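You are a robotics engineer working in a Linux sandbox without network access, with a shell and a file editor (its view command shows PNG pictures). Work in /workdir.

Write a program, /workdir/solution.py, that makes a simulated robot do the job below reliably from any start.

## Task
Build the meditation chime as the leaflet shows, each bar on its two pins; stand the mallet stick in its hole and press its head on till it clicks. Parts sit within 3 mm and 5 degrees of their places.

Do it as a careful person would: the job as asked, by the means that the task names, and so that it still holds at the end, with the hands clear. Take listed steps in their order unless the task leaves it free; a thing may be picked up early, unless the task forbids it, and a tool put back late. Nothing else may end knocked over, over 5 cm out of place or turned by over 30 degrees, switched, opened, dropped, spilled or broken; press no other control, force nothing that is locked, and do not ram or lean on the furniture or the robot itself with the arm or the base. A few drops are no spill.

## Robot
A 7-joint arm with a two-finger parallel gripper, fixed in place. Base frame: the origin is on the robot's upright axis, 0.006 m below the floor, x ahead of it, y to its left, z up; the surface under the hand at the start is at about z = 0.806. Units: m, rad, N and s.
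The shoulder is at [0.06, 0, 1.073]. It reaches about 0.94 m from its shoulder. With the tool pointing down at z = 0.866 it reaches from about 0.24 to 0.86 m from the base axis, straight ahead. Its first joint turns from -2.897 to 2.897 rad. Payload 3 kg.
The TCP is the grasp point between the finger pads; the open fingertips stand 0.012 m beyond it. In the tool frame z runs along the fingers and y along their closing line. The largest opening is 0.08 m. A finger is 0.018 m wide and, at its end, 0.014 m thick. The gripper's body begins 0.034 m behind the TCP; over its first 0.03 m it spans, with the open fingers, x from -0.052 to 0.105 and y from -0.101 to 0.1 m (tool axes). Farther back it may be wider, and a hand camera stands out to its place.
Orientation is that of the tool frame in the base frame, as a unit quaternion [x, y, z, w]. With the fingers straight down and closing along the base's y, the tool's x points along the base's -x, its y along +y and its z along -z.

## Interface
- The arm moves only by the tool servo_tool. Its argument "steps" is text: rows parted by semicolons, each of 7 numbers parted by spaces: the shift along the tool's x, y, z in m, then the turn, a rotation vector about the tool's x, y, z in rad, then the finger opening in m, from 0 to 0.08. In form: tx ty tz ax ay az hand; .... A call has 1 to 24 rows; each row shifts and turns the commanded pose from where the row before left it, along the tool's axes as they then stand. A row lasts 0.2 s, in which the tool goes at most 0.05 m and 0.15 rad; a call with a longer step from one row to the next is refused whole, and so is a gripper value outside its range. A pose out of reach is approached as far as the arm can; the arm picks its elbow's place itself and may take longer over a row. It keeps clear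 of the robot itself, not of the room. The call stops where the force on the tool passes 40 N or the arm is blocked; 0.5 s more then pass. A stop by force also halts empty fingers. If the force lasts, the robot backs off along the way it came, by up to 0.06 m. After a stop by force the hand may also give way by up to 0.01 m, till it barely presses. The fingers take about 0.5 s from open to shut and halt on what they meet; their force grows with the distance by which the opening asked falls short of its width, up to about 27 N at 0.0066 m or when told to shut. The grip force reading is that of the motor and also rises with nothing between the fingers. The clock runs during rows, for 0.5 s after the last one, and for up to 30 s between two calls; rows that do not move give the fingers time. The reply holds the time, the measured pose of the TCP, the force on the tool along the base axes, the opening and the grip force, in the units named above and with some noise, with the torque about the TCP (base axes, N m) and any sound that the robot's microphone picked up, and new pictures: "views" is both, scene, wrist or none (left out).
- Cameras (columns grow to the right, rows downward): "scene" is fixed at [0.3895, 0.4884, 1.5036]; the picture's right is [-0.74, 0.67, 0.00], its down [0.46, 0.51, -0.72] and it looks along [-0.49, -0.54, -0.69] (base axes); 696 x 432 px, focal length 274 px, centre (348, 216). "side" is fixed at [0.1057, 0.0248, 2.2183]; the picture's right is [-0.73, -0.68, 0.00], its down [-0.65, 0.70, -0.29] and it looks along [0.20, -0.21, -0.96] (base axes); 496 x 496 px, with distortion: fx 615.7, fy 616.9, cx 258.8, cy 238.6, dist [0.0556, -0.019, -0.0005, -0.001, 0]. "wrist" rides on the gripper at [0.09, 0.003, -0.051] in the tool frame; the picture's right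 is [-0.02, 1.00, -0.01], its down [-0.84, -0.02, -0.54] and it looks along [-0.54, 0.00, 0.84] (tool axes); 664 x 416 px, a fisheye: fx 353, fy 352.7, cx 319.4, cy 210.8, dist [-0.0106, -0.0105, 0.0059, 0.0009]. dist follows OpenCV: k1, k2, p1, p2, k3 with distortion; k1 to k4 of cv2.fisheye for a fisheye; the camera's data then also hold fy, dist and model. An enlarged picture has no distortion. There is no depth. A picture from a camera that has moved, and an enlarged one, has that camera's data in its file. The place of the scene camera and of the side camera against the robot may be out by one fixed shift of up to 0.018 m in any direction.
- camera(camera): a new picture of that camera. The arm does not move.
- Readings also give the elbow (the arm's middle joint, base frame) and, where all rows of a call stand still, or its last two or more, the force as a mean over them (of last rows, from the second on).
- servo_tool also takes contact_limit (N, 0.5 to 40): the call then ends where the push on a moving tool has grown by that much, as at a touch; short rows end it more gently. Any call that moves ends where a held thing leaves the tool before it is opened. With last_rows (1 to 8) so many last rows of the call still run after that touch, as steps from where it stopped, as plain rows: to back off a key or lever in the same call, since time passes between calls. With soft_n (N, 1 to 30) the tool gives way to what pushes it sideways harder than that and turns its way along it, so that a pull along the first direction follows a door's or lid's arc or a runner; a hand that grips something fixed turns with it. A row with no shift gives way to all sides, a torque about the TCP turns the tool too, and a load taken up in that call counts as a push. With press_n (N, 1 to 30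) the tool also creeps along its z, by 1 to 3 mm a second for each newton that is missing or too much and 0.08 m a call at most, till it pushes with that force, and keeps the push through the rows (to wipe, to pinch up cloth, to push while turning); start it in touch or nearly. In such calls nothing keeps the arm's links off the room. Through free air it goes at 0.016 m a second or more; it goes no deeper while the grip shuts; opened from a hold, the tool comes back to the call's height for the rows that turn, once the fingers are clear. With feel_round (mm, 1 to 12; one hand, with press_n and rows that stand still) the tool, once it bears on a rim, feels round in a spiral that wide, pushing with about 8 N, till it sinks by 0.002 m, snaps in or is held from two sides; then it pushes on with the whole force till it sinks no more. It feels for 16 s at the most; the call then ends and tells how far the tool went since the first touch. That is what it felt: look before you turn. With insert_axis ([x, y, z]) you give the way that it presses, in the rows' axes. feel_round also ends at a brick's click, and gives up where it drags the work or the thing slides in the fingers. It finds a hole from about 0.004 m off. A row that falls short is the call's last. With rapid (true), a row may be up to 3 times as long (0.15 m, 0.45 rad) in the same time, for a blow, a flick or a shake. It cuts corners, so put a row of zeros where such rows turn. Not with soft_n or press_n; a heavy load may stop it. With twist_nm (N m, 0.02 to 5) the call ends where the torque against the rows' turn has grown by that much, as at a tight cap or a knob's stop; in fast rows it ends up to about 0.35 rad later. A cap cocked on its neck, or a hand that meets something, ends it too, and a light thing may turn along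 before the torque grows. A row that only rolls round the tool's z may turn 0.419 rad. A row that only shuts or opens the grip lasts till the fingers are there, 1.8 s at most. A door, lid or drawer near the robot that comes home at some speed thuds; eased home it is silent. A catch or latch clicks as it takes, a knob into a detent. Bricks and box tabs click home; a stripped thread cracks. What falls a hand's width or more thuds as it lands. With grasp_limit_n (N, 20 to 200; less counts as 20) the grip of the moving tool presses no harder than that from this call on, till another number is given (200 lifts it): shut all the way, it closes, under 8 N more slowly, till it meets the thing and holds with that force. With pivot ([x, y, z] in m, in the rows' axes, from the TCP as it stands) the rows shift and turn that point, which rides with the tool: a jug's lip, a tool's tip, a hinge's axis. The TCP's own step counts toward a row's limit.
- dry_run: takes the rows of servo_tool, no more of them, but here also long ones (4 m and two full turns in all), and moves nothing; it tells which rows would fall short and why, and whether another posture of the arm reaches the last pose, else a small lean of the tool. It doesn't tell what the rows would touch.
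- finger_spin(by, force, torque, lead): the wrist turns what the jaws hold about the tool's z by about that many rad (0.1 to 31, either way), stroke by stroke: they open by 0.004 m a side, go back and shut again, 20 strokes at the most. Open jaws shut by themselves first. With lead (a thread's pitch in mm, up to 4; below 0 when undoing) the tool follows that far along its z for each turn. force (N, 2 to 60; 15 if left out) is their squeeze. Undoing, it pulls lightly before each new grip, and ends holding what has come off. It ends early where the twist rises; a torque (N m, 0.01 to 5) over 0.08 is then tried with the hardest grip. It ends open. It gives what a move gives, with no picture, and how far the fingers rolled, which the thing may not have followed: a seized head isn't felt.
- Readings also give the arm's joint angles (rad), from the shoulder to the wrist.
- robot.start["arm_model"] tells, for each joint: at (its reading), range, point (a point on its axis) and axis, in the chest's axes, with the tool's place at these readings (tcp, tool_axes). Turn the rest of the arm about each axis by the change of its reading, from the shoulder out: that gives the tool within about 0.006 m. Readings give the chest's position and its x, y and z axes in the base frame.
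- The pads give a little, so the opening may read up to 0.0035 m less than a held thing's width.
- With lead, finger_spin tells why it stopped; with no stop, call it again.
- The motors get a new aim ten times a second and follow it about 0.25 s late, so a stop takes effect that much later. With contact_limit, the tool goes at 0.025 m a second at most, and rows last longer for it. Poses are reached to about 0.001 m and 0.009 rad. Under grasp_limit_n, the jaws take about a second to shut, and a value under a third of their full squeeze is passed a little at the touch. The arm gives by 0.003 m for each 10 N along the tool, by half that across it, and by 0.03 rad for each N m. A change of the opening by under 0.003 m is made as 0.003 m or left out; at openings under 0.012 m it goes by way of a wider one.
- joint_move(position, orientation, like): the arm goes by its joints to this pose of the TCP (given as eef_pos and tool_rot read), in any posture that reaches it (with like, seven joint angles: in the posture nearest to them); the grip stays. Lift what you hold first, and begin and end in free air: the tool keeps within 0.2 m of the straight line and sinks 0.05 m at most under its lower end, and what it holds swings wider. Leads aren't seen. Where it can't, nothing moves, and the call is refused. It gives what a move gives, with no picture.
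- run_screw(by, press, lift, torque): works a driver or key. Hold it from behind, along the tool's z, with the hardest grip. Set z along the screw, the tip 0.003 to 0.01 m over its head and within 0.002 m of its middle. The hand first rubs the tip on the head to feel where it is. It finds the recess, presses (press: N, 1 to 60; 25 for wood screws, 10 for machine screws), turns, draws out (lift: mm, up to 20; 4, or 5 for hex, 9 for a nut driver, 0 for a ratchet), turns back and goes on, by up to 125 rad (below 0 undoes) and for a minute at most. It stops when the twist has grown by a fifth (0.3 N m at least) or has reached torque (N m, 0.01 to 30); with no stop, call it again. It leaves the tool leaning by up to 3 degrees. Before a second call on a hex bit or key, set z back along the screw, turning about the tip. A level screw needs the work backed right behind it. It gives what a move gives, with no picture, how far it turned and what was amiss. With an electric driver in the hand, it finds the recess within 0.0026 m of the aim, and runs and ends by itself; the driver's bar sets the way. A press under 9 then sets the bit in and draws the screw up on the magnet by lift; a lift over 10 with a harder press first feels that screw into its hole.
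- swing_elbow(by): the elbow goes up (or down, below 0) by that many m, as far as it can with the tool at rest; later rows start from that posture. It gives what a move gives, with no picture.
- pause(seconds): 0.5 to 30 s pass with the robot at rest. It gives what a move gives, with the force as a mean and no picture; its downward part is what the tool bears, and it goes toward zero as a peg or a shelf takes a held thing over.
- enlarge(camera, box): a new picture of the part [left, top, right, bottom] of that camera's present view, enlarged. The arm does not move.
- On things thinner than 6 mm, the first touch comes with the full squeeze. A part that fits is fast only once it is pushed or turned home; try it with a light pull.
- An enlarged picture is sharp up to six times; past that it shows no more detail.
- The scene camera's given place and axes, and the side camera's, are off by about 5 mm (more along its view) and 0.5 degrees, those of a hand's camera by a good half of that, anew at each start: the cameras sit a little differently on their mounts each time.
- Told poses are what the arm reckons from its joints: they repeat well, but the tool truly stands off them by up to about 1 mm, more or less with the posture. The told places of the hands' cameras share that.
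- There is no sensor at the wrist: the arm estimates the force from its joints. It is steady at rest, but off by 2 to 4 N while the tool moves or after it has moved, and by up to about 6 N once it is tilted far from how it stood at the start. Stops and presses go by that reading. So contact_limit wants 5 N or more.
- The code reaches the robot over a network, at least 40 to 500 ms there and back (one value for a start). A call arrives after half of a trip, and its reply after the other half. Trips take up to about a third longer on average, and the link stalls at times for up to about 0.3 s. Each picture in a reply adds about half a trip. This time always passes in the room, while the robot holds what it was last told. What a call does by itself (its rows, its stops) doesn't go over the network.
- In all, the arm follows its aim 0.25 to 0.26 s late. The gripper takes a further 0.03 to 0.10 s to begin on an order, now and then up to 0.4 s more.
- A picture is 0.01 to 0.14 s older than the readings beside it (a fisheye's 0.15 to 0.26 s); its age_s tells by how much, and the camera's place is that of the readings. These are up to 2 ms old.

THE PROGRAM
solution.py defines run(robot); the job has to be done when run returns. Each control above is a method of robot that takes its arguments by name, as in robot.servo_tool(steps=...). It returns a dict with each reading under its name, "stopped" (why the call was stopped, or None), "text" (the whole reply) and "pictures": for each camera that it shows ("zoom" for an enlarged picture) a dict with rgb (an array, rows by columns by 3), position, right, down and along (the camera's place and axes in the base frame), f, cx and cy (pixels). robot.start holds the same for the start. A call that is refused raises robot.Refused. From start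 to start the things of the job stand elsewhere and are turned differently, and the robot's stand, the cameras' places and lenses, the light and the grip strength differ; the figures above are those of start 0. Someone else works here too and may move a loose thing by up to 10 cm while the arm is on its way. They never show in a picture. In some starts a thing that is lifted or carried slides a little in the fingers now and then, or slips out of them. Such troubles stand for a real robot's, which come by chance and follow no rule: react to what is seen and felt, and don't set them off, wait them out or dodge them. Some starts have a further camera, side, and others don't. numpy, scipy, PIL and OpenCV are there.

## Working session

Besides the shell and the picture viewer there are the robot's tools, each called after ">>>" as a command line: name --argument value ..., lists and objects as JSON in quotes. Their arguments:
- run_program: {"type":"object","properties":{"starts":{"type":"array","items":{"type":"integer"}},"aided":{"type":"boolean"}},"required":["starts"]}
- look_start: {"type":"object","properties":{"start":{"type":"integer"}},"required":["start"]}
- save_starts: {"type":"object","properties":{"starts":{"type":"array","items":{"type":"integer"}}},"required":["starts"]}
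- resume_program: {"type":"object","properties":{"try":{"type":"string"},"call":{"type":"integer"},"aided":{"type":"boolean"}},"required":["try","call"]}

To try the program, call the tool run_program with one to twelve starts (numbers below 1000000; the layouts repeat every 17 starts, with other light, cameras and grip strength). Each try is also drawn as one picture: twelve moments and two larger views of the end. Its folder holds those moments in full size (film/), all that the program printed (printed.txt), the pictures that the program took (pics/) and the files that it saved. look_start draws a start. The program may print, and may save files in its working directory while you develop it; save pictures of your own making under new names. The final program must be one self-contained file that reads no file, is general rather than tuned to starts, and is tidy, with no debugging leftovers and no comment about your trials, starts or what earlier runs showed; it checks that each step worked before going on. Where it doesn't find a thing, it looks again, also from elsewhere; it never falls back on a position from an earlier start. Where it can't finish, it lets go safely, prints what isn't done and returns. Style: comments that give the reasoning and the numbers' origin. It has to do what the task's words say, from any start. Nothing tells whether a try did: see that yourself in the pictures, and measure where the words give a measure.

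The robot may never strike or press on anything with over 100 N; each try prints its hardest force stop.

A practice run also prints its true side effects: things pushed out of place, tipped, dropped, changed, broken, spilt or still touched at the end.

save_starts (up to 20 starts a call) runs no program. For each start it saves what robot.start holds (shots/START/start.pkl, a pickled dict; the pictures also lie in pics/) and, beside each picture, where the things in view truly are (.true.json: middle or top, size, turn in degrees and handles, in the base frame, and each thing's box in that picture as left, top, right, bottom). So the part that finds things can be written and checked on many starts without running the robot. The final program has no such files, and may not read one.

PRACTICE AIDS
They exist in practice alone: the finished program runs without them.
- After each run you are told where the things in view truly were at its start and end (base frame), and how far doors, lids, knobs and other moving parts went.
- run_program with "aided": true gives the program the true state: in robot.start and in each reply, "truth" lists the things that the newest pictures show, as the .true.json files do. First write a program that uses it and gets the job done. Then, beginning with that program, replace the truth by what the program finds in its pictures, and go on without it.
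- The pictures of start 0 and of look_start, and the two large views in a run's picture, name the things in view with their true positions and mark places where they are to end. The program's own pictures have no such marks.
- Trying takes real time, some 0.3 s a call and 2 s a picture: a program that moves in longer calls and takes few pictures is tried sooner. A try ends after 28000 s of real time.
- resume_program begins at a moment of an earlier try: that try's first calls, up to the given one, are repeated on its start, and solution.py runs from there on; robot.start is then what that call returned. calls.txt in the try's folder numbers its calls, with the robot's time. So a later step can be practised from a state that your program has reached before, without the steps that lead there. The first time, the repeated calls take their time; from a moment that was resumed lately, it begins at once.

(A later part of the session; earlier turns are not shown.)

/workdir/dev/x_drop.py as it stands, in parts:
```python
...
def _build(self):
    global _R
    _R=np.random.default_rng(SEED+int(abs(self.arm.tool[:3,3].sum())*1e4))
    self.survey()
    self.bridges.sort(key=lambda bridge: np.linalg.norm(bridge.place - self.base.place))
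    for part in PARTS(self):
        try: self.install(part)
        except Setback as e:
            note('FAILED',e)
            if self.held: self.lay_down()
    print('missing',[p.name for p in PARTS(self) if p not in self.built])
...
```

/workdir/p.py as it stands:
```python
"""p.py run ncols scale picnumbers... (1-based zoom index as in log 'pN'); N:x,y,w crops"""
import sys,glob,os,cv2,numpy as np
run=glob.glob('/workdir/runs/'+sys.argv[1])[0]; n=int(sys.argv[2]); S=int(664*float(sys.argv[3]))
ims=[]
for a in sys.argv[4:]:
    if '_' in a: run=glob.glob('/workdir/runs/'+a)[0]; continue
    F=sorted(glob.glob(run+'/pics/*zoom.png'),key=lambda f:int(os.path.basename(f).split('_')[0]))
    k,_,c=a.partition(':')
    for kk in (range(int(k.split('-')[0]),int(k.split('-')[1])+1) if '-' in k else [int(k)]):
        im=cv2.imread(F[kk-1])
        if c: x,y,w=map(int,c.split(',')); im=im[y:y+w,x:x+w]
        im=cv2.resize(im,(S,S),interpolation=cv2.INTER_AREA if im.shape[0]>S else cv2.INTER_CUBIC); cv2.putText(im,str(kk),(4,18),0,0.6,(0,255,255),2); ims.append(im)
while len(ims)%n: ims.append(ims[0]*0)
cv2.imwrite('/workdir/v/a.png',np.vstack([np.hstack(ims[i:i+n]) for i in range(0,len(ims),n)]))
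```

>>> run_program --starts '[7,8,10]' --aided true

```text
start 7: the program ran to its end; ended at 1125 s after 561 calls; force stops 0; side effects: none; picture: runs/016_start7/film.png
truly, at the start (base frame, m): chime base middle [0.491, 0.02, 0.831], turned -93.0 degrees; pin bridge middle [0.631, 0.069, 0.831], turned 78.0 degrees; pin bridge middle [0.67, 0.063, 0.831], turned -99.0 degrees; chime bar middle [0.416, 0.468, 0.828], turned 93.0 degrees; chime bar middle [0.405, -0.261, 0.828], turned 86.0 degrees; chime bar middle [0.429, 0.325, 0.828], turned 75.0 degrees; chime bar middle [0.405, -0.221, 0.828], turned -95.0 degrees; chime bar middle [0.406, 0.282, 0.828], turned 83.0 degrees; chime bar middle [0.432, -0.369, 0.828], turned -72.0 degrees; chime bar middle [0.441, 0.4, 0.828], turned 111.0 degrees; chime bar middle [0.404, -0.308, 0.828], turned -83.0 degrees; mallet stick middle [0.644, -0.113, 0.888], turned 77.0 degrees; mallet head middle [0.603, 0.245, 0.827], turned 142.0 degrees; bar board middle [0.426, 0.367, 0.815], turned -92.0 degrees
truly, at the end (base frame, m): chime base middle [0.49, 0.02, 0.831], turned -93.0 degrees; pin bridge middle [0.457, 0.035, 0.86], turned 90.0 degrees; pin bridge middle [0.526, 0.032, 0.86], turned -96.0 degrees; chime bar middle [0.496, 0.149, 0.867], turned 87.0 degrees; chime bar middle [0.496, 0.116, 0.867], turned 87.0 degrees; chime bar middle [0.494, 0.083, 0.867], turned 87.0 degrees; chime bar middle [0.492, 0.051, 0.867], turned -92.0 degrees; chime bar middle [0.49, 0.017, 0.867], turned 87.0 degrees; chime bar middle [0.489, -0.017, 0.867], turned -93.0 degrees; chime bar middle [0.487, -0.05, 0.867], turned 87.0 degrees; chime bar middle [0.486, -0.083, 0.867], turned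 -93.0 degrees; mallet stick middle [0.719, -0.11, 0.874], turned 84.0 degrees; mallet head middle [0.656, 0.09, 0.827], turned 137.0 degrees; chime leaflet middle [0.828, 0.089, 0.94], turned -92.0 degrees; bridge board middle [0.656, 0.064, 0.821], turned -88.0 degrees
truly, parts that move: add key slides from 0 (shut) to 2 (open) mm: -0 at the start, -0 to -0 on the way, -0 at the end; middle bench drawer slides from 0 (shut) to 360 (open) mm: 0 at the start, 0 to 0 on the way, 0 at the end; start key slides from 0 (shut) to 2 (open) mm: -0 at the start, -0 to -0 on the way, -0 at the end; mat spray trigger turns from 0 (shut) to 20 (open) degrees: -0 at the start, -0 to -0 on the way, -0 at the end; clear key slides from 0 (shut) to 2 (open) mm: -0 at the start, -0 to -0 on the way, -0 at the end
: Input operand 0 does not have enough dimensions (has 0, gufunc core with signature (n?,k),(k,m?)->(n?,m?) requires 1)

start 8: the program ran to its end; ended at 1031 s after 492 calls; force stops 0; side effects: ch board b was pushed out of place; picture: runs/016_start8/film.png
truly, at the start (base frame, m): chime base middle [0.394, 0.424, 0.822], turned -45.0 degrees; pin bridge middle [0.514, 0.504, 0.822], turned 130.0 degrees; pin bridge middle [0.56, 0.546, 0.822], turned 130.0 degrees; chime bar middle [0.153, 0.642, 0.817], turned 119.0 degrees; chime bar middle [0.665, 0.06, 0.817], turned 162.0 degrees; chime bar middle [0.104, 0.744, 0.817], turned 109.0 degrees; chime bar middle [0.552, 0.161, 0.817], turned -48.0 degrees; chime bar middle [0.131, 0.688, 0.817], turned 113.0 degrees; chime bar middle [0.525, 0.226, 0.817], turned 135.0 degrees; chime bar middle [0.591, 0.13, 0.817], turned 127.0 degrees; chime bar middle [0.189, 0.583, 0.817],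 turned -78.0 degrees; mallet stick middle [0.652, 0.399, 0.881], turned 3.0 degrees; mallet head middle [0.323, 0.701, 0.809], turned 51.0 degrees; bridge board middle [0.538, 0.539, 0.811], turned -51.0 degrees; bar board middle [0.142, 0.671, 0.805], turned -53.0 degrees; middle bench drawer middle [0.445, 0.478, 0.666], slid to 0.0 (shut 0.0, open 0.36)
truly, at the end (base frame, m): chime base middle [0.394, 0.423, 0.822], turned -45.0 degrees; pin bridge middle [0.36, 0.408, 0.851], turned 139.0 degrees; pin bridge middle [0.41, 0.458, 0.851], turned 132.0 degrees; chime bar middle [0.3, 0.517, 0.858], turned 136.0 degrees; chime bar middle [0.324, 0.492, 0.858], turned 136.0 degrees; chime bar middle [0.348, 0.468, 0.858], turned 135.0 degrees; chime bar middle [0.373, 0.444, 0.858], turned -45.0 degrees; chime bar middle [0.397, 0.421, 0.858], turned 135.0 degrees; chime bar middle [0.421, 0.396, 0.858], turned 136.0 degrees; chime bar middle [0.446, 0.373, 0.858], turned 135.0 degrees; chime bar middle [0.471, 0.348, 0.858], turned -45.0 degrees; mallet stick middle [0.452, 0.225, 0.802], turned 125.0 degrees; mallet head middle [0.399, 0.654, 0.817], turned 64.0 degrees; bridge board middle [0.538, 0.539, 0.811], turned -51.0 degrees; chime leaflet middle [0.7, 0.65, 0.93], turned -44.0 degrees; yoga block middle [0.325, 0.902, 0.835], turned 40.0 degrees
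truly, parts that move: middle bench drawer slides from 0 (shut) to 360 (open) mm: 0 at the start, 0 to 0 on the way, 0 at the end; add key slides from 0 (shut) to 2 (open) mm: -0 at the start, -0 to -0 on the way, -0 at the end; start key slides from 0 (shut) to 2 (open) mm: -0 at the start, -0 to -0 on the way, -0 at the end; mat spray trigger turns from 0 (shut) to 20 (open) degrees: -0 at the start, -0 to -0 on the way, -0 at the end; clear key slides from 0 (shut) to 2 (open) mm: -0 at the start, -0 to -0 on the way, -0 at the end
: Input operand 0 does not have enough dimensions (has 0, gufunc core with signature (n?,k),(k,m?)->(n?,m?) requires 1)

start 10: the program ran to its end; ended at 4898 s after 2394 calls; force stops 1, the hardest at 82 N; side effects: ch board b tipped; ch board b was pushed out of place; ch bridge was dropped, not set down; picture: runs/016_start10/film.png
truly, at the start (base frame, m): chime base middle [0.439, 0.027, 0.832], turned -87.0 degrees; pin bridge middle [0.572, 0.03, 0.833], turned 86.0 degrees; pin bridge middle [0.642, 0.008, 0.833], turned 91.0 degrees; chime bar middle [0.417, 0.351, 0.83], turned 73.0 degrees; chime bar middle [0.421, -0.302, 0.83], turned -96.0 degrees; chime bar middle [0.415, 0.407, 0.83], turned -103.0 degrees; chime bar middle [0.439, 0.456, 0.83], turned -116.0 degrees; chime bar middle [0.386, -0.408, 0.83], turned 94.0 degrees; chime bar middle [0.41, -0.353, 0.83], turned 100.0 degrees; chime bar middle [0.408, 0.28, 0.83], turned -104.0 degrees; chime bar middle [0.425, -0.248, 0.83], turned 70.0 degrees; mallet stick middle [0.565, -0.138, 0.89], turned 103.0 degrees; mallet head middle [0.575, 0.275, 0.82], turned 45.0 degrees; bar board middle [0.424, 0.358, 0.817], turned -93.0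 degrees; bridge board middle [0.599, 0.028, 0.822], turned -94.0 degrees; middle bench drawer middle [0.5, 0.03, 0.676], slid to 0.0 (shut 0.0, open 0.36)
truly, at the end (base frame, m): chime base middle [0.439, 0.027, 0.832], turned -87.0 degrees; pin bridge middle [0.403, 0.037, 0.862], turned 96.0 degrees; pin bridge middle [0.688, 0.012, 0.817], turned 87.0 degrees; chime bar middle [0.431, 0.161, 0.861], turned 100.0 degrees; chime bar middle [0.622, 0.028, 0.826], turned -79.0 degrees; chime bar middle [0.58, 0.066, 0.829], turned 4.0 degrees; chime bar middle [0.431, 0.074, 0.862], turned -57.0 degrees; chime bar middle [0.542, 0.075, 0.821], turned -169.0 degrees; chime bar middle [0.434, 0.006, 0.863], turned 124.0 degrees; chime bar middle [0.442, -0.045, 0.863], turned -89.0 degrees; chime bar middle [0.427, -0.106, 0.865], turned -154.0 degrees; mallet stick middle [0.36, -0.157, 0.813], turned 79.0 degrees; mallet head middle [0.575, 0.275, 0.82], turned 45.0 degrees; bar board middle [0.543, -0.037, 0.845], turned -77.0 degrees; chime leaflet middle [0.803, 0.019, 0.941], turned -92.0 degrees; bridge board middle [0.602, -0.005, 0.822], turned -94.0 degrees
truly, parts that move: middle bench drawer slides from 0 (shut) to 360 (open) mm: 0 at the start, 0 to 0 on the way, 0 at the end; add key slides from 0 (shut) to 2 (open) mm: -0 at the start, -0 to -0 on the way, -0 at the end; start key slides from 0 (shut) to 2 (open) mm: -0 at the start, -0 to -0 on the way, -0 at the end; mat spray trigger turns from 0 (shut) to 20 (open) degrees: -0 at the start, -0 to -0 on the way, -0 at the end; clear key slides from 0 (shut) to 2 (open) mm: -0 at the start, -0 to -0 on the way, -0 at the end
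Stopped: the arm was stopped on its way. Not in place: bridge, red bar, orange bar, yellow bar, green bar, teal bar, blue bar, purple bar, white bar, stick, head.
```

```bash
cd /workdir && ./S 016_start7 016_start8 | cut -c1-700; ./S 016_start10 | head -3 | cut -c1-900; tail -22 runs/016_start7/log.txt | grep -v "~~~\|^^^" | tail -12 | cut -c1-150; grep -n "limit at" runs/016_start10/log.txt | cut -c1-60; ./S 016_start10 | cut -c1-14 | tr '\n' ' '
```

```text
#016_start7
p22 bridge: g11 !p24:bridge slipped bri? bri+ g13 L =0.8
p35 bridge: g30 !p37:bridge slipped bri? bri+ slidep43 !p47:hand's way g49 L =0.3
p55 red: g2 L =0.6
p61 orange: g3 L =0.4
p67 yellow: g2 L =1.0
p73 green: g2 L =1.2
p79 teal: g2 L =1.3
p85 blue: g2 L =0.5
p91 purple: g2 L =0.7
p97 white: g2 L =0.9
p103 stick: !p105:stick isn't sti+ g1 !p112:stick slipped sti? sti+ !p119:stick isn't sti? sti+ !p125:stick isn't sti? sti+ !p130:stick isn't sti? sti+ !p135:stick isn't sti? sti+ !p140:stick isn't sti? sti+ !p145:stick isn't sti? sti+ !p150:stick isn't sti? sti+ !p155:stick isn't sti? sti+ !p160:stick isn't p160 FAILED the stick couldn't be fitted
p160 head: !p165:head isn't hea+ g4 layp173 p173 Traceback (most recent call last):
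#016_start8
p22 bridge: g2 >p24:{'heard': 'thud'} [2.8, -0.8, 0.9] 0.03 !p24:bridge slipped bri+ g2 L =0.2
p35 bridge: g13 >p37:{'heard': 'thud'} [1.2, -0.9, 0.9] 0.03 !p37:bridge slipped bri? bri+ g12 L =0.9
p48 red: g6 L =0.8
p54 orange: g4 L =0.8
p60 yellow: g4 L =0.5
p66 green: g6 L =0.5
p72 teal: g3 L =1.1
p78 blue: g5 L =0.8
p84 purple: g2 L =0.7
p90 white: g5 L =1.2
p96 stick: g1 !p100:stick slipped sti? sti+ !p106:stick isn't sti? sti+ g34 !p113:stick slipped sti? sti+ !p118:stick isn't sti? sti+ !p123:stick isn't sti? sti+ !p128:stick isn't sti? sti+ !p133:stick isn't sti? sti+ !p138:stick isn't sti? sti+ !p143:stick isn't sti? sti+ !p148:stick isn't p148 FAILED the stick couldn't be fitted
p148 head: g1 layp153 p153 Traceback (most recent call last):
#016_start10
p22 bridge: !p24:bridge isn't bri? bri+ g3 !p31:bridge slipped bri? bri+ g2 L =0.9
p42 bridge: g18 >p44:{'heard': 'thud'} [-0.4, 0.0, -1.4] 0.03 !p44:bridge slipped bri? bri? bri? bri? bri? bri+ !p56:hand's way !p60:hand's way !p63:bridge isn't bri? bri? bri? bri+ !p72:bridge isn't bri? bri+ !p77:bridge isn't bri? bri? bri? bri+ !p86:hand's way !p89:hand's way !p92:hand's way !p95:hand's way !p98:bridge isn't p98 FAILED the bridge couldn't be fitted
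    if self.held and not self.place(part):
  File "solution.py", line 1617, in place
    spin = min(self.spins(part.turns or 12), key=cost)
  File "solution.py", line 1607, in cost
    return np.inf if unfit else planner.cost(tool_for(above + MM, spin), opening)
  File "solution.py", line 1601, in tool_for
    return self.seat(part) @ pose(UP * height) @ spin @ inverse(self.in_hand)
  File "solution.py", line 1413, in seat
    return stick @ pose(UP * (HEAD_FLAT - SOCKET_DEPTH) * self.mm)
ValueError: matmul: Input operand 0 does not have enough dimensions (has 0, gufunc core with signature (n?,k),(k,m?)->(n?,m?) requires 1)

c561 p173 t1125 cpu 255.64
2094:c2391 p679 t4891   > servo_tool stopped in row 19: the 
2095:c2391 p679 t4891 move ended stopped in row 19: the forc
#016_start10 p22 bridge: !p p42 bridge: g1 p98 red: g2 L  p161 orange: g p232 yellow: g p305 green: g2 p374 teal: g2  p445 blue: g2  p514 purple: g p566 white: g2 p639 stick: !p 
```

```bash
cd /workdir; sed -i "s/            if self.held: self.lay_down()/            if part not in self.bars: raise\n            if self.held: self.lay_down()/" dev/x_drop.py; ./P 016_start7 104 119 | grep -v "travel\|in hand\|plan"; echo; ./P 016_start8 103 118 | grep -v "travel\|in hand"; python3 p.py 016_start7 4 0.45 113 117 118 119 016_start8 101 105 106 113
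```

```text
p105 refit stick 0.43 [-0.6 -6.4 -7.6 80.0 -51.3 -15.4] T[-13.8 -0.2 -4.2]
p105 SETBACK the stick isn't where it was
p108     stick 0.86 0.89 [123.5 175.5 43.6] [0.1 -0.0 10.0]
p108     stick 0.57 0.34 [144.9 -1.4 26.9] [0.1 0.6 10.0]
p108     stick 0.48 0.95 [123.6 177.4 46.1] [0.1 -0.0 10.0]
p108 spotted stick 1.32 T[-1.9 1.0 0.3]
p110 refit stick 0.98 [3.0 -0.6 0.1 3.6 9.1 27.5] T[0.5 0.5 0.5]
p111 refit stick 0.98 [-0.0 0.5 -0.1 -0.0 -0.3 -28.2] T[0.5 1.0 0.4]
p112 refit stick 0.97 [0.0 -0.4 0.4 0.1 0.4 2.2] T[0.4 0.6 0.8]
p112 at grasp [-0.0 -0.1 0.1 -4.6 -2.3 0.9] [-1.1 -1.8 -1.3] 38.40
p112 gripped 7.80 7.96 31.00 [-0.8 -2.0 1.2]
p112 place cost 0.02
p112 DROP 0.20
p112 SETBACK the stick slipped out of the fingers
p115     stick 0.68 0.72 [119.0 211.4 50.7] [0.8 -0.2 10.0]
p115     stick 0.55 0.87 [118.6 231.7 36.4] [-2.6 -0.5 9.6]
p115     stick 0.49 0.47 [139.9 -0.4 39.3] [-0.2 -0.3 10.0]
p115 spotted stick 1.25 False
p115     stick 0.86 0.74 [266.9 -42.7 -17.3] [0.3 10.0 0.1]
p115     stick 0.86 0.71 [268.2 -42.9 -20.7] [-1.7 9.8 0.7]
p115     stick 0.85 0.74 [291.5 -39.9 -19.2] [0.6 9.9 0.9]
p115     stick 0.84 0.60 [261.2 -37.3 4.5] [-1.3 9.9 -0.1]
p115     stick 0.84 0.73 [288.9 -40.1 -18.4] [-1.7 9.8 0.6]
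p115     stick 0.84 0.62 [267.0 -42.5 -12.5] [-2.7 9.6 -0.6]
p115     stick 0.84 0.73 [281.3 -41.0 -19.3] [0.1 10.0 0.6]
p115     stick 0.83 0.77 [276.5 -84.6 -21.9] [2.3 9.7 1.0]
p115 spotted stick 1.18 T[-269.7 -137.9 -65.3]
p117 refit stick 0.66 [-1.5 -7.7 6.2 69.0 -39.0 124.4] T[-267.5 -144.4 -66.8]
p117 off aim [-0.7 1.7 0.7 -2.0 -2.7 0.3]
p118 refit stick 0.68 [1.0 2.9 8.6 7.5 -18.6 -0.2] T[-265.9 -152.8 -62.5]
p119 refit stick 0.65 [0.4 0.6 2.4 10.3 -0.0 -18.7] T[-265.9 -155.2 -61.0]
p119 SETBACK the stick isn't where it was

p103     stick 0.49 0.25 [47.0 3.8 41.2] [-0.2 -0.0 10.0]
p103     stick 0.49 0.37 [48.7 23.8 39.1] [0.1 -0.1 10.0]
p103     stick 0.47 0.39 [9.7 24.5 42.3] [0.1 -0.2 10.0]
p103 spotted stick 1.25 False
p103     stick 0.88 0.82 [304.4 -39.7 -23.0] [-1.2 9.8 1.4]
p103     stick 0.87 0.86 [305.8 -83.6 -20.7] [2.2 9.7 1.4]
p103     stick 0.86 0.83 [305.4 -41.8 -18.3] [0.1 10.0 -0.2]
p103     stick 0.85 0.88 [312.8 -39.9 -22.4] [3.1 9.3 1.8]
p103     stick 0.85 0.88 [285.6 -83.6 -21.8] [-5.1 8.6 0.4]
p103     stick 0.85 0.84 [286.3 -41.5 -18.8] [-0.9 10.0 0.2]
p103     stick 0.84 0.87 [285.7 -83.5 -20.8] [1.0 9.9 1.0]
p103     stick 0.83 0.75 [286.2 -43.2 -14.8] [3.1 9.5 -0.2]
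p103 spotted stick 1.31 T[86.4 -61.8 9.7]
p105 refit stick 0.67 [-1.3 4.2 3.4 -48.0 -18.2 -322.3] T[84.1 -59.2 10.4]
p105 plan 33.57 33.53 [-2.7 2.3 -16.2] [38.6 -33.4 -26.0] -114.04 38.11
p106 refit stick 0.52 [-1.6 -0.2 0.9 15.2 -3.8 74.7] T[83.7 -58.5 12.1]
p106 SETBACK the stick isn't where it was
p106 off aim [-1.9 -0.1 1.6 -0.4 -6.0 -2.2]
p109     stick 0.53 0.43 [342.2 102.5 37.5] [-1.0 0.3 9.9]
p109     stick 0.50 0.35 [116.2 21.9 44.0] [-0.4 0.1 10.0]
p109     stick 0.49 0.45 [420.2 78.7 38.7] [-0.3 0.4 10.0]
p109 spotted stick 1.25 False
p109     stick 0.87 0.85 [309.6 -83.7 -20.9] [0.8 10.0 0.6]
p109     stick 0.87 0.88 [290.6 -39.8 -22.0] [0.6 10.0 0.6]
p109     stick 0.87 0.88 [315.1 -40.3 -21.3] [0.1 10.0 0.6]
p109     stick 0.86 0.88 [288.1 -84.6 -19.2] [2.3 9.7 0.4]
p109     stick 0.86 0.87 [309.4 -84.9 -18.6] [0.7 10.0 0.2]
p109     stick 0.85 0.88 [321.5 -40.4 -21.2] [0.4 10.0 0.5]
p109     stick 0.84 0.93 [286.6 -83.8 -20.5] [-1.0 9.9 0.4]
p109     stick 0.84 0.93 [286.7 -40.3 -21.2] [-0.1 10.0 0.6]
p109 spotted stick 1.35 T[87.0 -62.7 11.0]
p111 refit stick 0.65 [0.2 3.4 2.0 -47.2 7.4 16.7] T[85.8 -61.0 10.9]
p111 plan 33.57 33.53 [-0.3 3.6 -16.2] [4.3 -50.9 -26.0] -113.90 38.11
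p112 refit stick 0.63 [-1.1 -3.9 -1.2 83.4 -2.1 -166.0] T[86.7 -61.7 13.2]
p112 plan 34.32 33.53 [-2.5 9.7 -16.2] [12.6 -49.5 -26.0] 65.23 38.11
p113 refit stick 0.62 [0.2 0.1 -0.3 23.9 2.5 33.2] T[86.5 -62.2 15.1]
p113 at grasp [0.2 0.7 0.2 -0.5 -4.4 -1.6] [0.7 -1.0 2.3] 37.80
p113 gripped 7.30 8.11 40.90 [0.0 -1.2 2.3]
p113 place cost 0.02
p113   > servo_tool row 10: the held thing left the tool; the commanded pose is now the measured one {} [1.8, -2.1, 0.4] 0.00
p113 move ended row 10: the held thing left the tool; the commanded pose is [16.0 69.6 -31.6 -10.7 1108.0 212.3] [1.8 -2.1 0.4]
p113 SETBACK the stick slipped out of the fingers
p116     stick 0.48 0.37 [340.7 101.8 38.0] [-0.5 0.1 10.0]
p116     stick 0.44 0.32 [317.9 -106.9 47.1] [-0.1 -0.0 10.0]
p116     stick 0.44 0.26 [317.0 -82.8 42.8] [0.2 -0.1 10.0]
p116 spotted stick 1.25 False
p116     stick 0.87 0.81 [167.7 -76.7 34.8] [-4.4 8.7 -2.4]
p116     stick 0.86 0.89 [157.4 -75.3 36.4] [9.1 3.5 -2.2]
p116     stick 0.86 0.77 [169.4 -30.0 29.3] [1.1 9.7 -2.1]
p116     stick 0.86 0.80 [166.1 -33.0 34.4] [-5.2 8.5 -1.0]
p116     stick 0.84 0.80 [164.0 -74.2 31.9] [-0.9 9.3 3.6]
p116     stick 0.84 0.75 [269.8 -36.6 -1.6] [-0.2 9.7 -2.5]
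p116     stick 0.83 0.72 [270.7 -37.0 -1.1] [3.0 9.2 -2.7]
p116     stick 0.83 0.77 [165.4 -29.9 31.0] [-0.4 9.4 3.4]
p116 spotted stick 1.32 T[1.1 33.7 68.7]
p118 refit stick 0.73 [0.6 5.5 -3.2 -43.6 14.1 99.7] T[-1.5 34.7 69.8]
p118 SETBACK the stick isn't where it was
```

View /workdir/v/a.png

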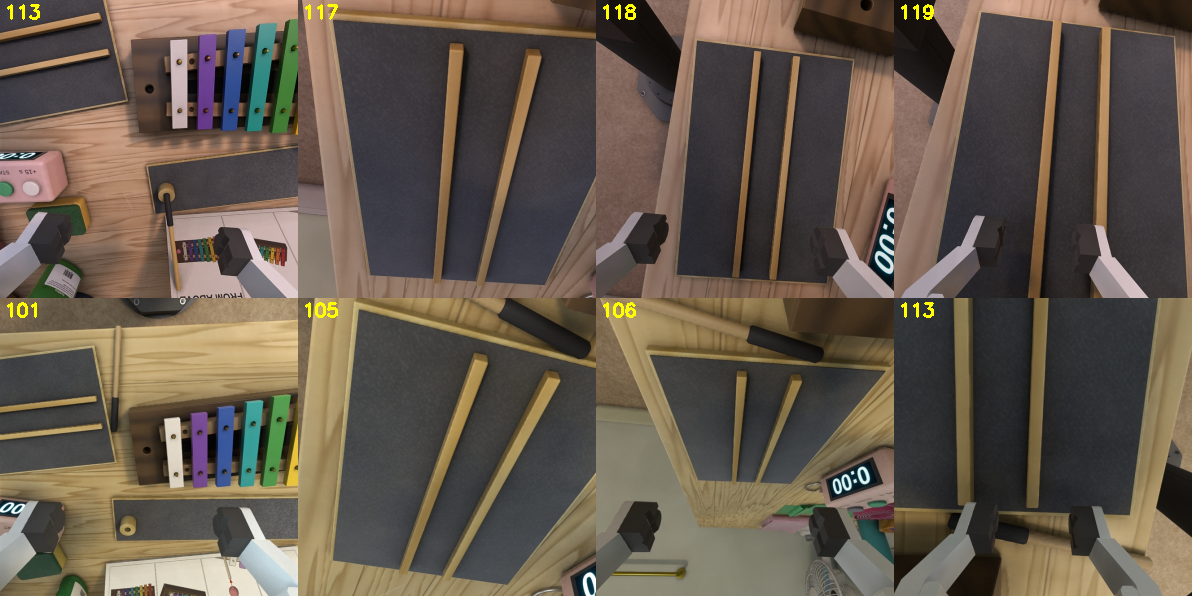

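```bash
cd /workdir && wc -l src/*
```

```text
   33 src/00_head.py
   52 src/10_geometry.py
  224 src/15_parts.py
  348 src/20_view.py
  204 src/40_arm.py
  350 src/50_bench.py
  169 src/60_grasp.py
  419 src/70_job.py
   10 src/90_run.py
 1809 total
```

```bash
cd /workdir && cat src/00_head.py src/10_geometry.py src/15_parts.py
```

```text
"""Build the meditation chime: two bridges, eight bars, the mallet stick and its head.

Everything is measured with the hand camera. Each part is a small model of convex
solids. It is found by its outline on the bench and then fitted to the edges in the
pictures: where it lies, once more in the fingers, and again on its seat. Views of the
base from several sides first give the kit's size and the error of the camera's mount.
"""
import collections
import contextlib
import copy
import functools
import itertools

import cv2
import numpy as np
from scipy import fft
from scipy.optimize import least_squares
from scipy.spatial import ConvexHull, cKDTree
from scipy.spatial.transform import Rotation

MM = 0.001
UP = np.array([0.0, 0.0, 1.0])

# From the robot's description.
WIDE = 0.08            # largest opening
MAX_ROWS = 24          # rows in one servo_tool call
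FINGERTIP = 0.012      # fingertips beyond the TCP
TOUCH = 8              # N that count as a touch; the force reading errs by up to 4 N
LIGHT = 5              # N, the lightest push that this reading can keep up
CREEP = 0.0015         # m a row toward a touch; at twice that, hard things already meet with 40 N
BENCH_GUESS = 0.80     # only where the first search looks; the true height is measured


# ---------------------------------------------------------------------------
# Poses (4 x 4 matrices)
# ---------------------------------------------------------------------------

def unit(v):
    return v / np.maximum(np.linalg.norm(v, axis=-1, keepdims=True), 1e-12)


def wrap(angle):
    return (angle + np.pi) % (2 * np.pi) - np.pi


def both_ways(*sizes):
    return [0] + [sign * size for size in sizes for sign in (1, -1)]


def pose(shift=(0, 0, 0), turn=(0, 0, 0)):
    """A pose from its origin and a rotation vector or matrix."""
    result = np.eye(4)
    turn = np.asarray(turn, float)
    result[:3, :3] = turn if turn.ndim == 2 else cv2.Rodrigues(turn)[0]
    result[:3, 3] = shift
    return result


def inverse(frame):
    return pose(-frame[:3, 3] @ frame[:3, :3], frame[:3, :3].T)


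def carry(frame, points):
    """Points given in a frame, expressed in that frame's parent."""
    return np.asarray(points) @ frame[:3, :3].T + frame[:3, 3]


def difference(start, end):
    """Shift and rotation vector from one pose to another, in the first one's axes."""
    step = inverse(start) @ end
    return np.r_[step[:3, 3], Rotation.from_matrix(step[:3, :3]).as_rotvec()]


def heading(v):
    return np.arctan2(v[1], v[0])


def raised(frame, height):
    return pose(UP * height) @ frame


def levelled(frame, height):
    return pose((*frame[:2, 3], height), (0, 0, heading(frame[:3, 0])))


# ---------------------------------------------------------------------------
# Models. Lengths are in mm, measured in enlarged pictures of the kit and scaled to a
# pin pitch of 34 mm. All parts of a kit share one size factor, found anew in each run.
# ---------------------------------------------------------------------------

PITCH = 34.0
FIRST_PIN = -132.3                          # along the base, from its middle
DOWELS = ((-115.3, 41.4), (88.7, 29.8))     # one bridge's pair; the other's is mirrored
STICK_HOLE, HOLE_DEPTH = 144.3, 24.3
BASE_HEIGHT, DOWEL_HEIGHT = 36.0, 12.4
BRIDGE_HEIGHT, FELT_HEIGHT, PIN_HEIGHT = 17.7, 2.0, 16.2
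BAR_THICKNESS = 7.9
STICK_LENGTH, SHAFT_RADIUS, SLEEVE_LENGTH, SLEEVE_RADIUS = 149.7, 4.03, 54.3, 5.5
HOLDER_HEIGHT = 19.5                        # the ring that the stick may stand in
HEAD_RADIUS, HEAD_FLAT = 14.0, 10.3         # the flat with the socket, below the centre
SOCKET_DEPTH, SOCKET_RADIUS = 13.0, 4.2
BOARD_HEIGHT, RAIL_HEIGHT = 8.0, 17.0       # what the loose parts lie on, over the bench

# The leaflet's order, longest bar first. A paint is a hue, its play (both in degrees)
# and a least saturation; it only guides the search, the length tells the bars apart.
BAR_PAINTS = {"red": (2, 16, 0.4), "orange": (27, 12, 0.62), "yellow": (52, 12, 0.6),
              "green": (120, 35, 0.3), "teal": (182, 24, 0.3), "blue": (228, 22, 0.35),
              "purple": (283, 28, 0.3), "white": "white"}
HEAD_PAINT = (345, 26, 0.25)


class Part:
    """A rigid thing: convex solids, and flat outlines (marks) that face along its z."""

    def __init__(self, name, solids, marks=(), paint=None, turns=2):
        self.name, self.paint = name, paint
        self.turns = turns      # in how many turns about its z it looks alike; 0: in all
        self.drawing = ([np.vstack(solid) for solid in solids], [np.array(m, float) for m in marks])
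        self.tint = np.eye(3)   # how contrasts in red, green and blue count for its edges
        self.core = (1, 1, 1)   # takes a point of a round part's skin to its axis or centre
        self.hem = -np.inf      # the outline below this height isn't used
        self.pose = None
        self.resize(1.0)

    def resize(self, size):
        self.solids, self.marks = ([p * size * MM for p in shapes] for shapes in self.drawing)
        self.planes = [np.unique(ConvexHull(s).equations.round(7), axis=0) for s in self.solids]
        self.corners = np.vstack(self.solids)
        body = self.solids[0] if self.turns else self.corners
        self.centre, self.extent = (body.min(axis=0) + body.max(axis=0)) / 2, np.ptp(body, axis=0)

    @property
    def place(self):
        return self.pose[:3, 3]

    @property
    def middle(self):
        return carry(self.pose, self.centre)

    @property
    def top(self):
        """The point over its middle that is level with the highest edge there."""
        return self.middle + UP * (abs(self.pose[2, 1:3]) @ self.extent[1:] / 2)

    @property
    def bottom(self):
        return carry(self.pose, self.corners)[:, 2].min()

    def turned(self, turn):
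        """Its pose after a turn about its middle."""
        return self.pose @ pose(self.centre, turn) @ pose(-self.centre)

    def distance(self, points, at=None):
        """How far the points are outside the part at least, here or at another pose; negative inside."""
        local = carry(inverse(self.pose if at is None else at), points)
        result = np.maximum(local - self.corners.max(axis=0), self.corners.min(axis=0) - local).max(axis=1)
        near = result < 25 * MM
        result[near] = np.min([(local[near] @ p[:, :3].T + p[:, 3]).max(axis=1) for p in self.planes], axis=0)
        return result

    def hides(self, points, eye):
        """Which of the points lie behind the part, seen from the eye."""
        points, eye = carry(inverse(self.pose), points), carry(inverse(self.pose), eye)
        rays = unit(points - eye)
        hidden = np.zeros(len(points), bool)
        for solid, planes in zip(self.solids, self.planes):
            middle = solid.mean(axis=0)
            passes = np.linalg.norm(np.cross(rays, middle - eye), axis=1)
            near = np.flatnonzero(passes < np.linalg.norm(solid - middle, axis=1).max())
            # Shrunk by 0.05 mm, a solid doesn't hide its own outline.
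            outside = points[near] @ planes[:, :3].T + planes[:, 3] + 0.05 * MM
            slope = (eye - points[near]) @ planes[:, :3].T + 1e-15
            crossing = -outside / slope
            enters = np.where(slope < 0, crossing, 0).max(axis=1, initial=0)
            hidden[near] |= enters < np.where(slope > 0, crossing, 1).min(axis=1, initial=1)
        return hidden

    def outline(self, eye):
        """Points and tangents along the silhouettes and marks, and each point's shape number."""
        eye = carry(inverse(self.pose), eye)
        loops = [mark for mark in self.marks if eye[2] > mark[0, 2]]
        for solid in self.solids:
            sight = unit(solid.mean(axis=0) - eye)
            across = np.linalg.svd(sight[None])[2][1]
            across = np.array([across, np.cross(sight, across)])
            flat = (solid - eye) @ across.T / ((solid - eye) @ sight)[:, None]
            loops.append(solid[cv2.convexHull(np.float32(flat * 1000), returnPoints=False).ravel()])
        points, tangents, shapes = [], [], []
        for number, loop in enumerate(loops):
            sides = np.roll(loop, -1, axis=0) - loop
            lengths = np.linalg.norm(np.cross(sides, unit(loop - eye)), axis=1)
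            ends = np.cumsum(lengths)
            # The limits keep a small hole from being outvoted by a long edge.
            count = int(np.clip(ends[-1] / (1.2 * MM), 24, 140))
            along = (np.arange(count) + 0.5) * ends[-1] / count
            side = np.searchsorted(ends, along)
            points.append(loop[side] + sides[side] * (1 - (ends[side] - along) / lengths[side])[:, None])
            tangents.append(unit(sides[side]))
            shapes.append(np.full(count, number))
        return (carry(self.pose, np.vstack(points)), np.vstack(tangents) @ self.pose[:3, :3].T,
                np.concatenate(shapes))

    def skin(self):
        """Points over the part's surface, some 3 mm apart, for clearance checks."""
        points = []
        for solid in self.solids:
            if len(solid) == 8:
                low, high = solid.min(axis=0), solid.max(axis=0)
                grid = np.stack(np.meshgrid(*(np.linspace(a, b, int((b - a) / (3 * MM)) + 2)
                                              for a, b in zip(low, high))), -1).reshape(-1, 3)
                points.append(grid[np.any((grid == low) | (grid == high), axis=1)])
            else:
                rings = solid[::2].reshape(-1, 12, 3)
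                for lower, upper in zip(rings, rings[1:]):
                    points.extend(np.linspace(lower, upper, int((upper - lower)[0, 2] / (3 * MM)) + 2))
        return carry(self.pose, np.vstack(points))


def ring(x, y, z, radius):
    angles = np.arange(24) * np.pi / 12
    return np.column_stack([x + radius * np.cos(angles), y + radius * np.sin(angles), np.full(24, z)])


def rod(x, y, *levels):
    """A round solid from (height, radius) pairs."""
    return [ring(x, y, z, radius) for z, radius in levels]


def plate(x0, x1, y0, y1, z):
    return np.array([(x0, y0, z), (x1, y0, z), (x1, y1, z), (x0, y1, z)], float)


def block(length, width, height):
    """Top and bottom of a box whose top's middle is the origin."""
    return [plate(-length / 2, length / 2, -width / 2, width / 2, z) for z in (0, -height)]


def make_base():
    body = block(329, 123.1, 34)
    dowels = [rod(x, side * y, (0, 3), (5, 3), (10.6, 3), (DOWEL_HEIGHT, 1.95))
              for x, y in DOWELS for side in (-1, 1)]
    black_wedge = [(-133.5, -20, 0), (106.8, -8, 0), (106.8, 8, 0), (-133.5, 20, 0)]
    return Part("base", [body] + dowels, [black_wedge, ring(STICK_HOLE, 0, 0, 5.95)], turns=1)


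def make_bridge():
    body = block(271.6, 18.05, BRIDGE_HEIGHT)
    # A bridge runs 3.3 degrees askew on the base, so its own pitch is a little longer.
    pitch = PITCH * 1.0016
    pins = (np.arange(8) - 3.5) * pitch
    solids = [body] + [rod(x, 0, (0, 6.8), (FELT_HEIGHT, 6.8)) for x in pins]
    solids += [rod(x, 0, (FELT_HEIGHT, 1.9), (8, 1.9), (14.7, 1.9), (PIN_HEIGHT, 0.95)) for x in pins]
    return Part("bridge", solids, [ring(side * 3 * pitch, 0, 0, 3.47) for side in (-1, 1)])


def make_bar(number, colour):
    length = 153.4 - 6.97 * number
    # The holes are at the nodes of the bar's first mode, 0.224 of its length from the ends.
    holes = [ring(side * 0.2765 * length, 0, 0, 3.03) for side in (-1, 1)]
    return Part(colour + " bar", [block(length, 20, BAR_THICKNESS)], holes, BAR_PAINTS[colour])


def make_stick():
    """The origin is the middle of the top end."""
    foot, joint = -STICK_LENGTH, SLEEVE_LENGTH - STICK_LENGTH
    shaft = rod(0, 0, (joint, SHAFT_RADIUS), (joint / 2, SHAFT_RADIUS), (-1.9, SHAFT_RADIUS), (0, 2.85))
    sleeve = rod(0, 0, (foot, 4), (foot + 2, SLEEVE_RADIUS), (joint - 5, SLEEVE_RADIUS), (joint, SHAFT_RADIUS))
    stick = Part("stick", [shaft, sleeve], turns=0)
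    stick.core = (0, 0, 1)
    stick.hem = (30 - STICK_LENGTH) * MM    # the foot is in its holder, or black on the dark base
    return stick


def make_head():
    """The origin is the ball's centre."""
    latitudes = np.linspace(-np.arcsin(HEAD_FLAT / HEAD_RADIUS), 1.5, 14)
    levels = zip(HEAD_RADIUS * np.sin(latitudes), HEAD_RADIUS * np.cos(latitudes))
    head = Part("head", [rod(0, 0, *levels)], paint=HEAD_PAINT, turns=0)
    head.core = (0, 0, 0)
    # The ball is as bright as the wood and ringed by its shadow: only its pinkness outlines it.
    pink = unit(np.array([1.0, -2.0, 1.0]))
    head.tint = 0.3 * np.eye(3) + 2 * np.outer(pink, pink)
    return head


def make_hand(opening, tool, fingers=True, body=True):
    """The gripper in the tool frame, from the description and from pictures of it."""
    solids = []
    for side in (-1, 1) * fingers:
        def level(half_width, inner, outer, z):
            pad = opening / 2 / MM
            return plate(-half_width, half_width, side * (pad + inner), side * (pad + outer), z)
        solids += [[level(9, 0, 14.3, 12), level(9, 0, 14.3, -6)],
                   [level(10, 8, 15.5, -6), level(11, 11, 26, -23), level(11, 11, 26, -34)]]
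    if body:
        solids += [[plate(-20, 20, -101, 101, -34), plate(-29, 29, -103, 103, -108)],
                   [plate(-53, -25, -50, 50, -46), plate(-53, -25, -50, 50, -84)],
                   [plate(76, 110, -17, 17, -48), plate(25, 110, -17, 17, -98)],
                   [plate(-48, 48, -90, 90, -108), plate(-70, 70, -90, 90, -260)]]
    hand = Part("hand", solids)
    hand.pose = tool
    return hand


def make_forearm():
    """From the wrist toward the elbow; it bulges to the arm's left."""
    return Part("forearm", [[plate(-half, half, -58, 130, z) for half, z in ((22, -52), (52, -22), (60, 300))]])
```

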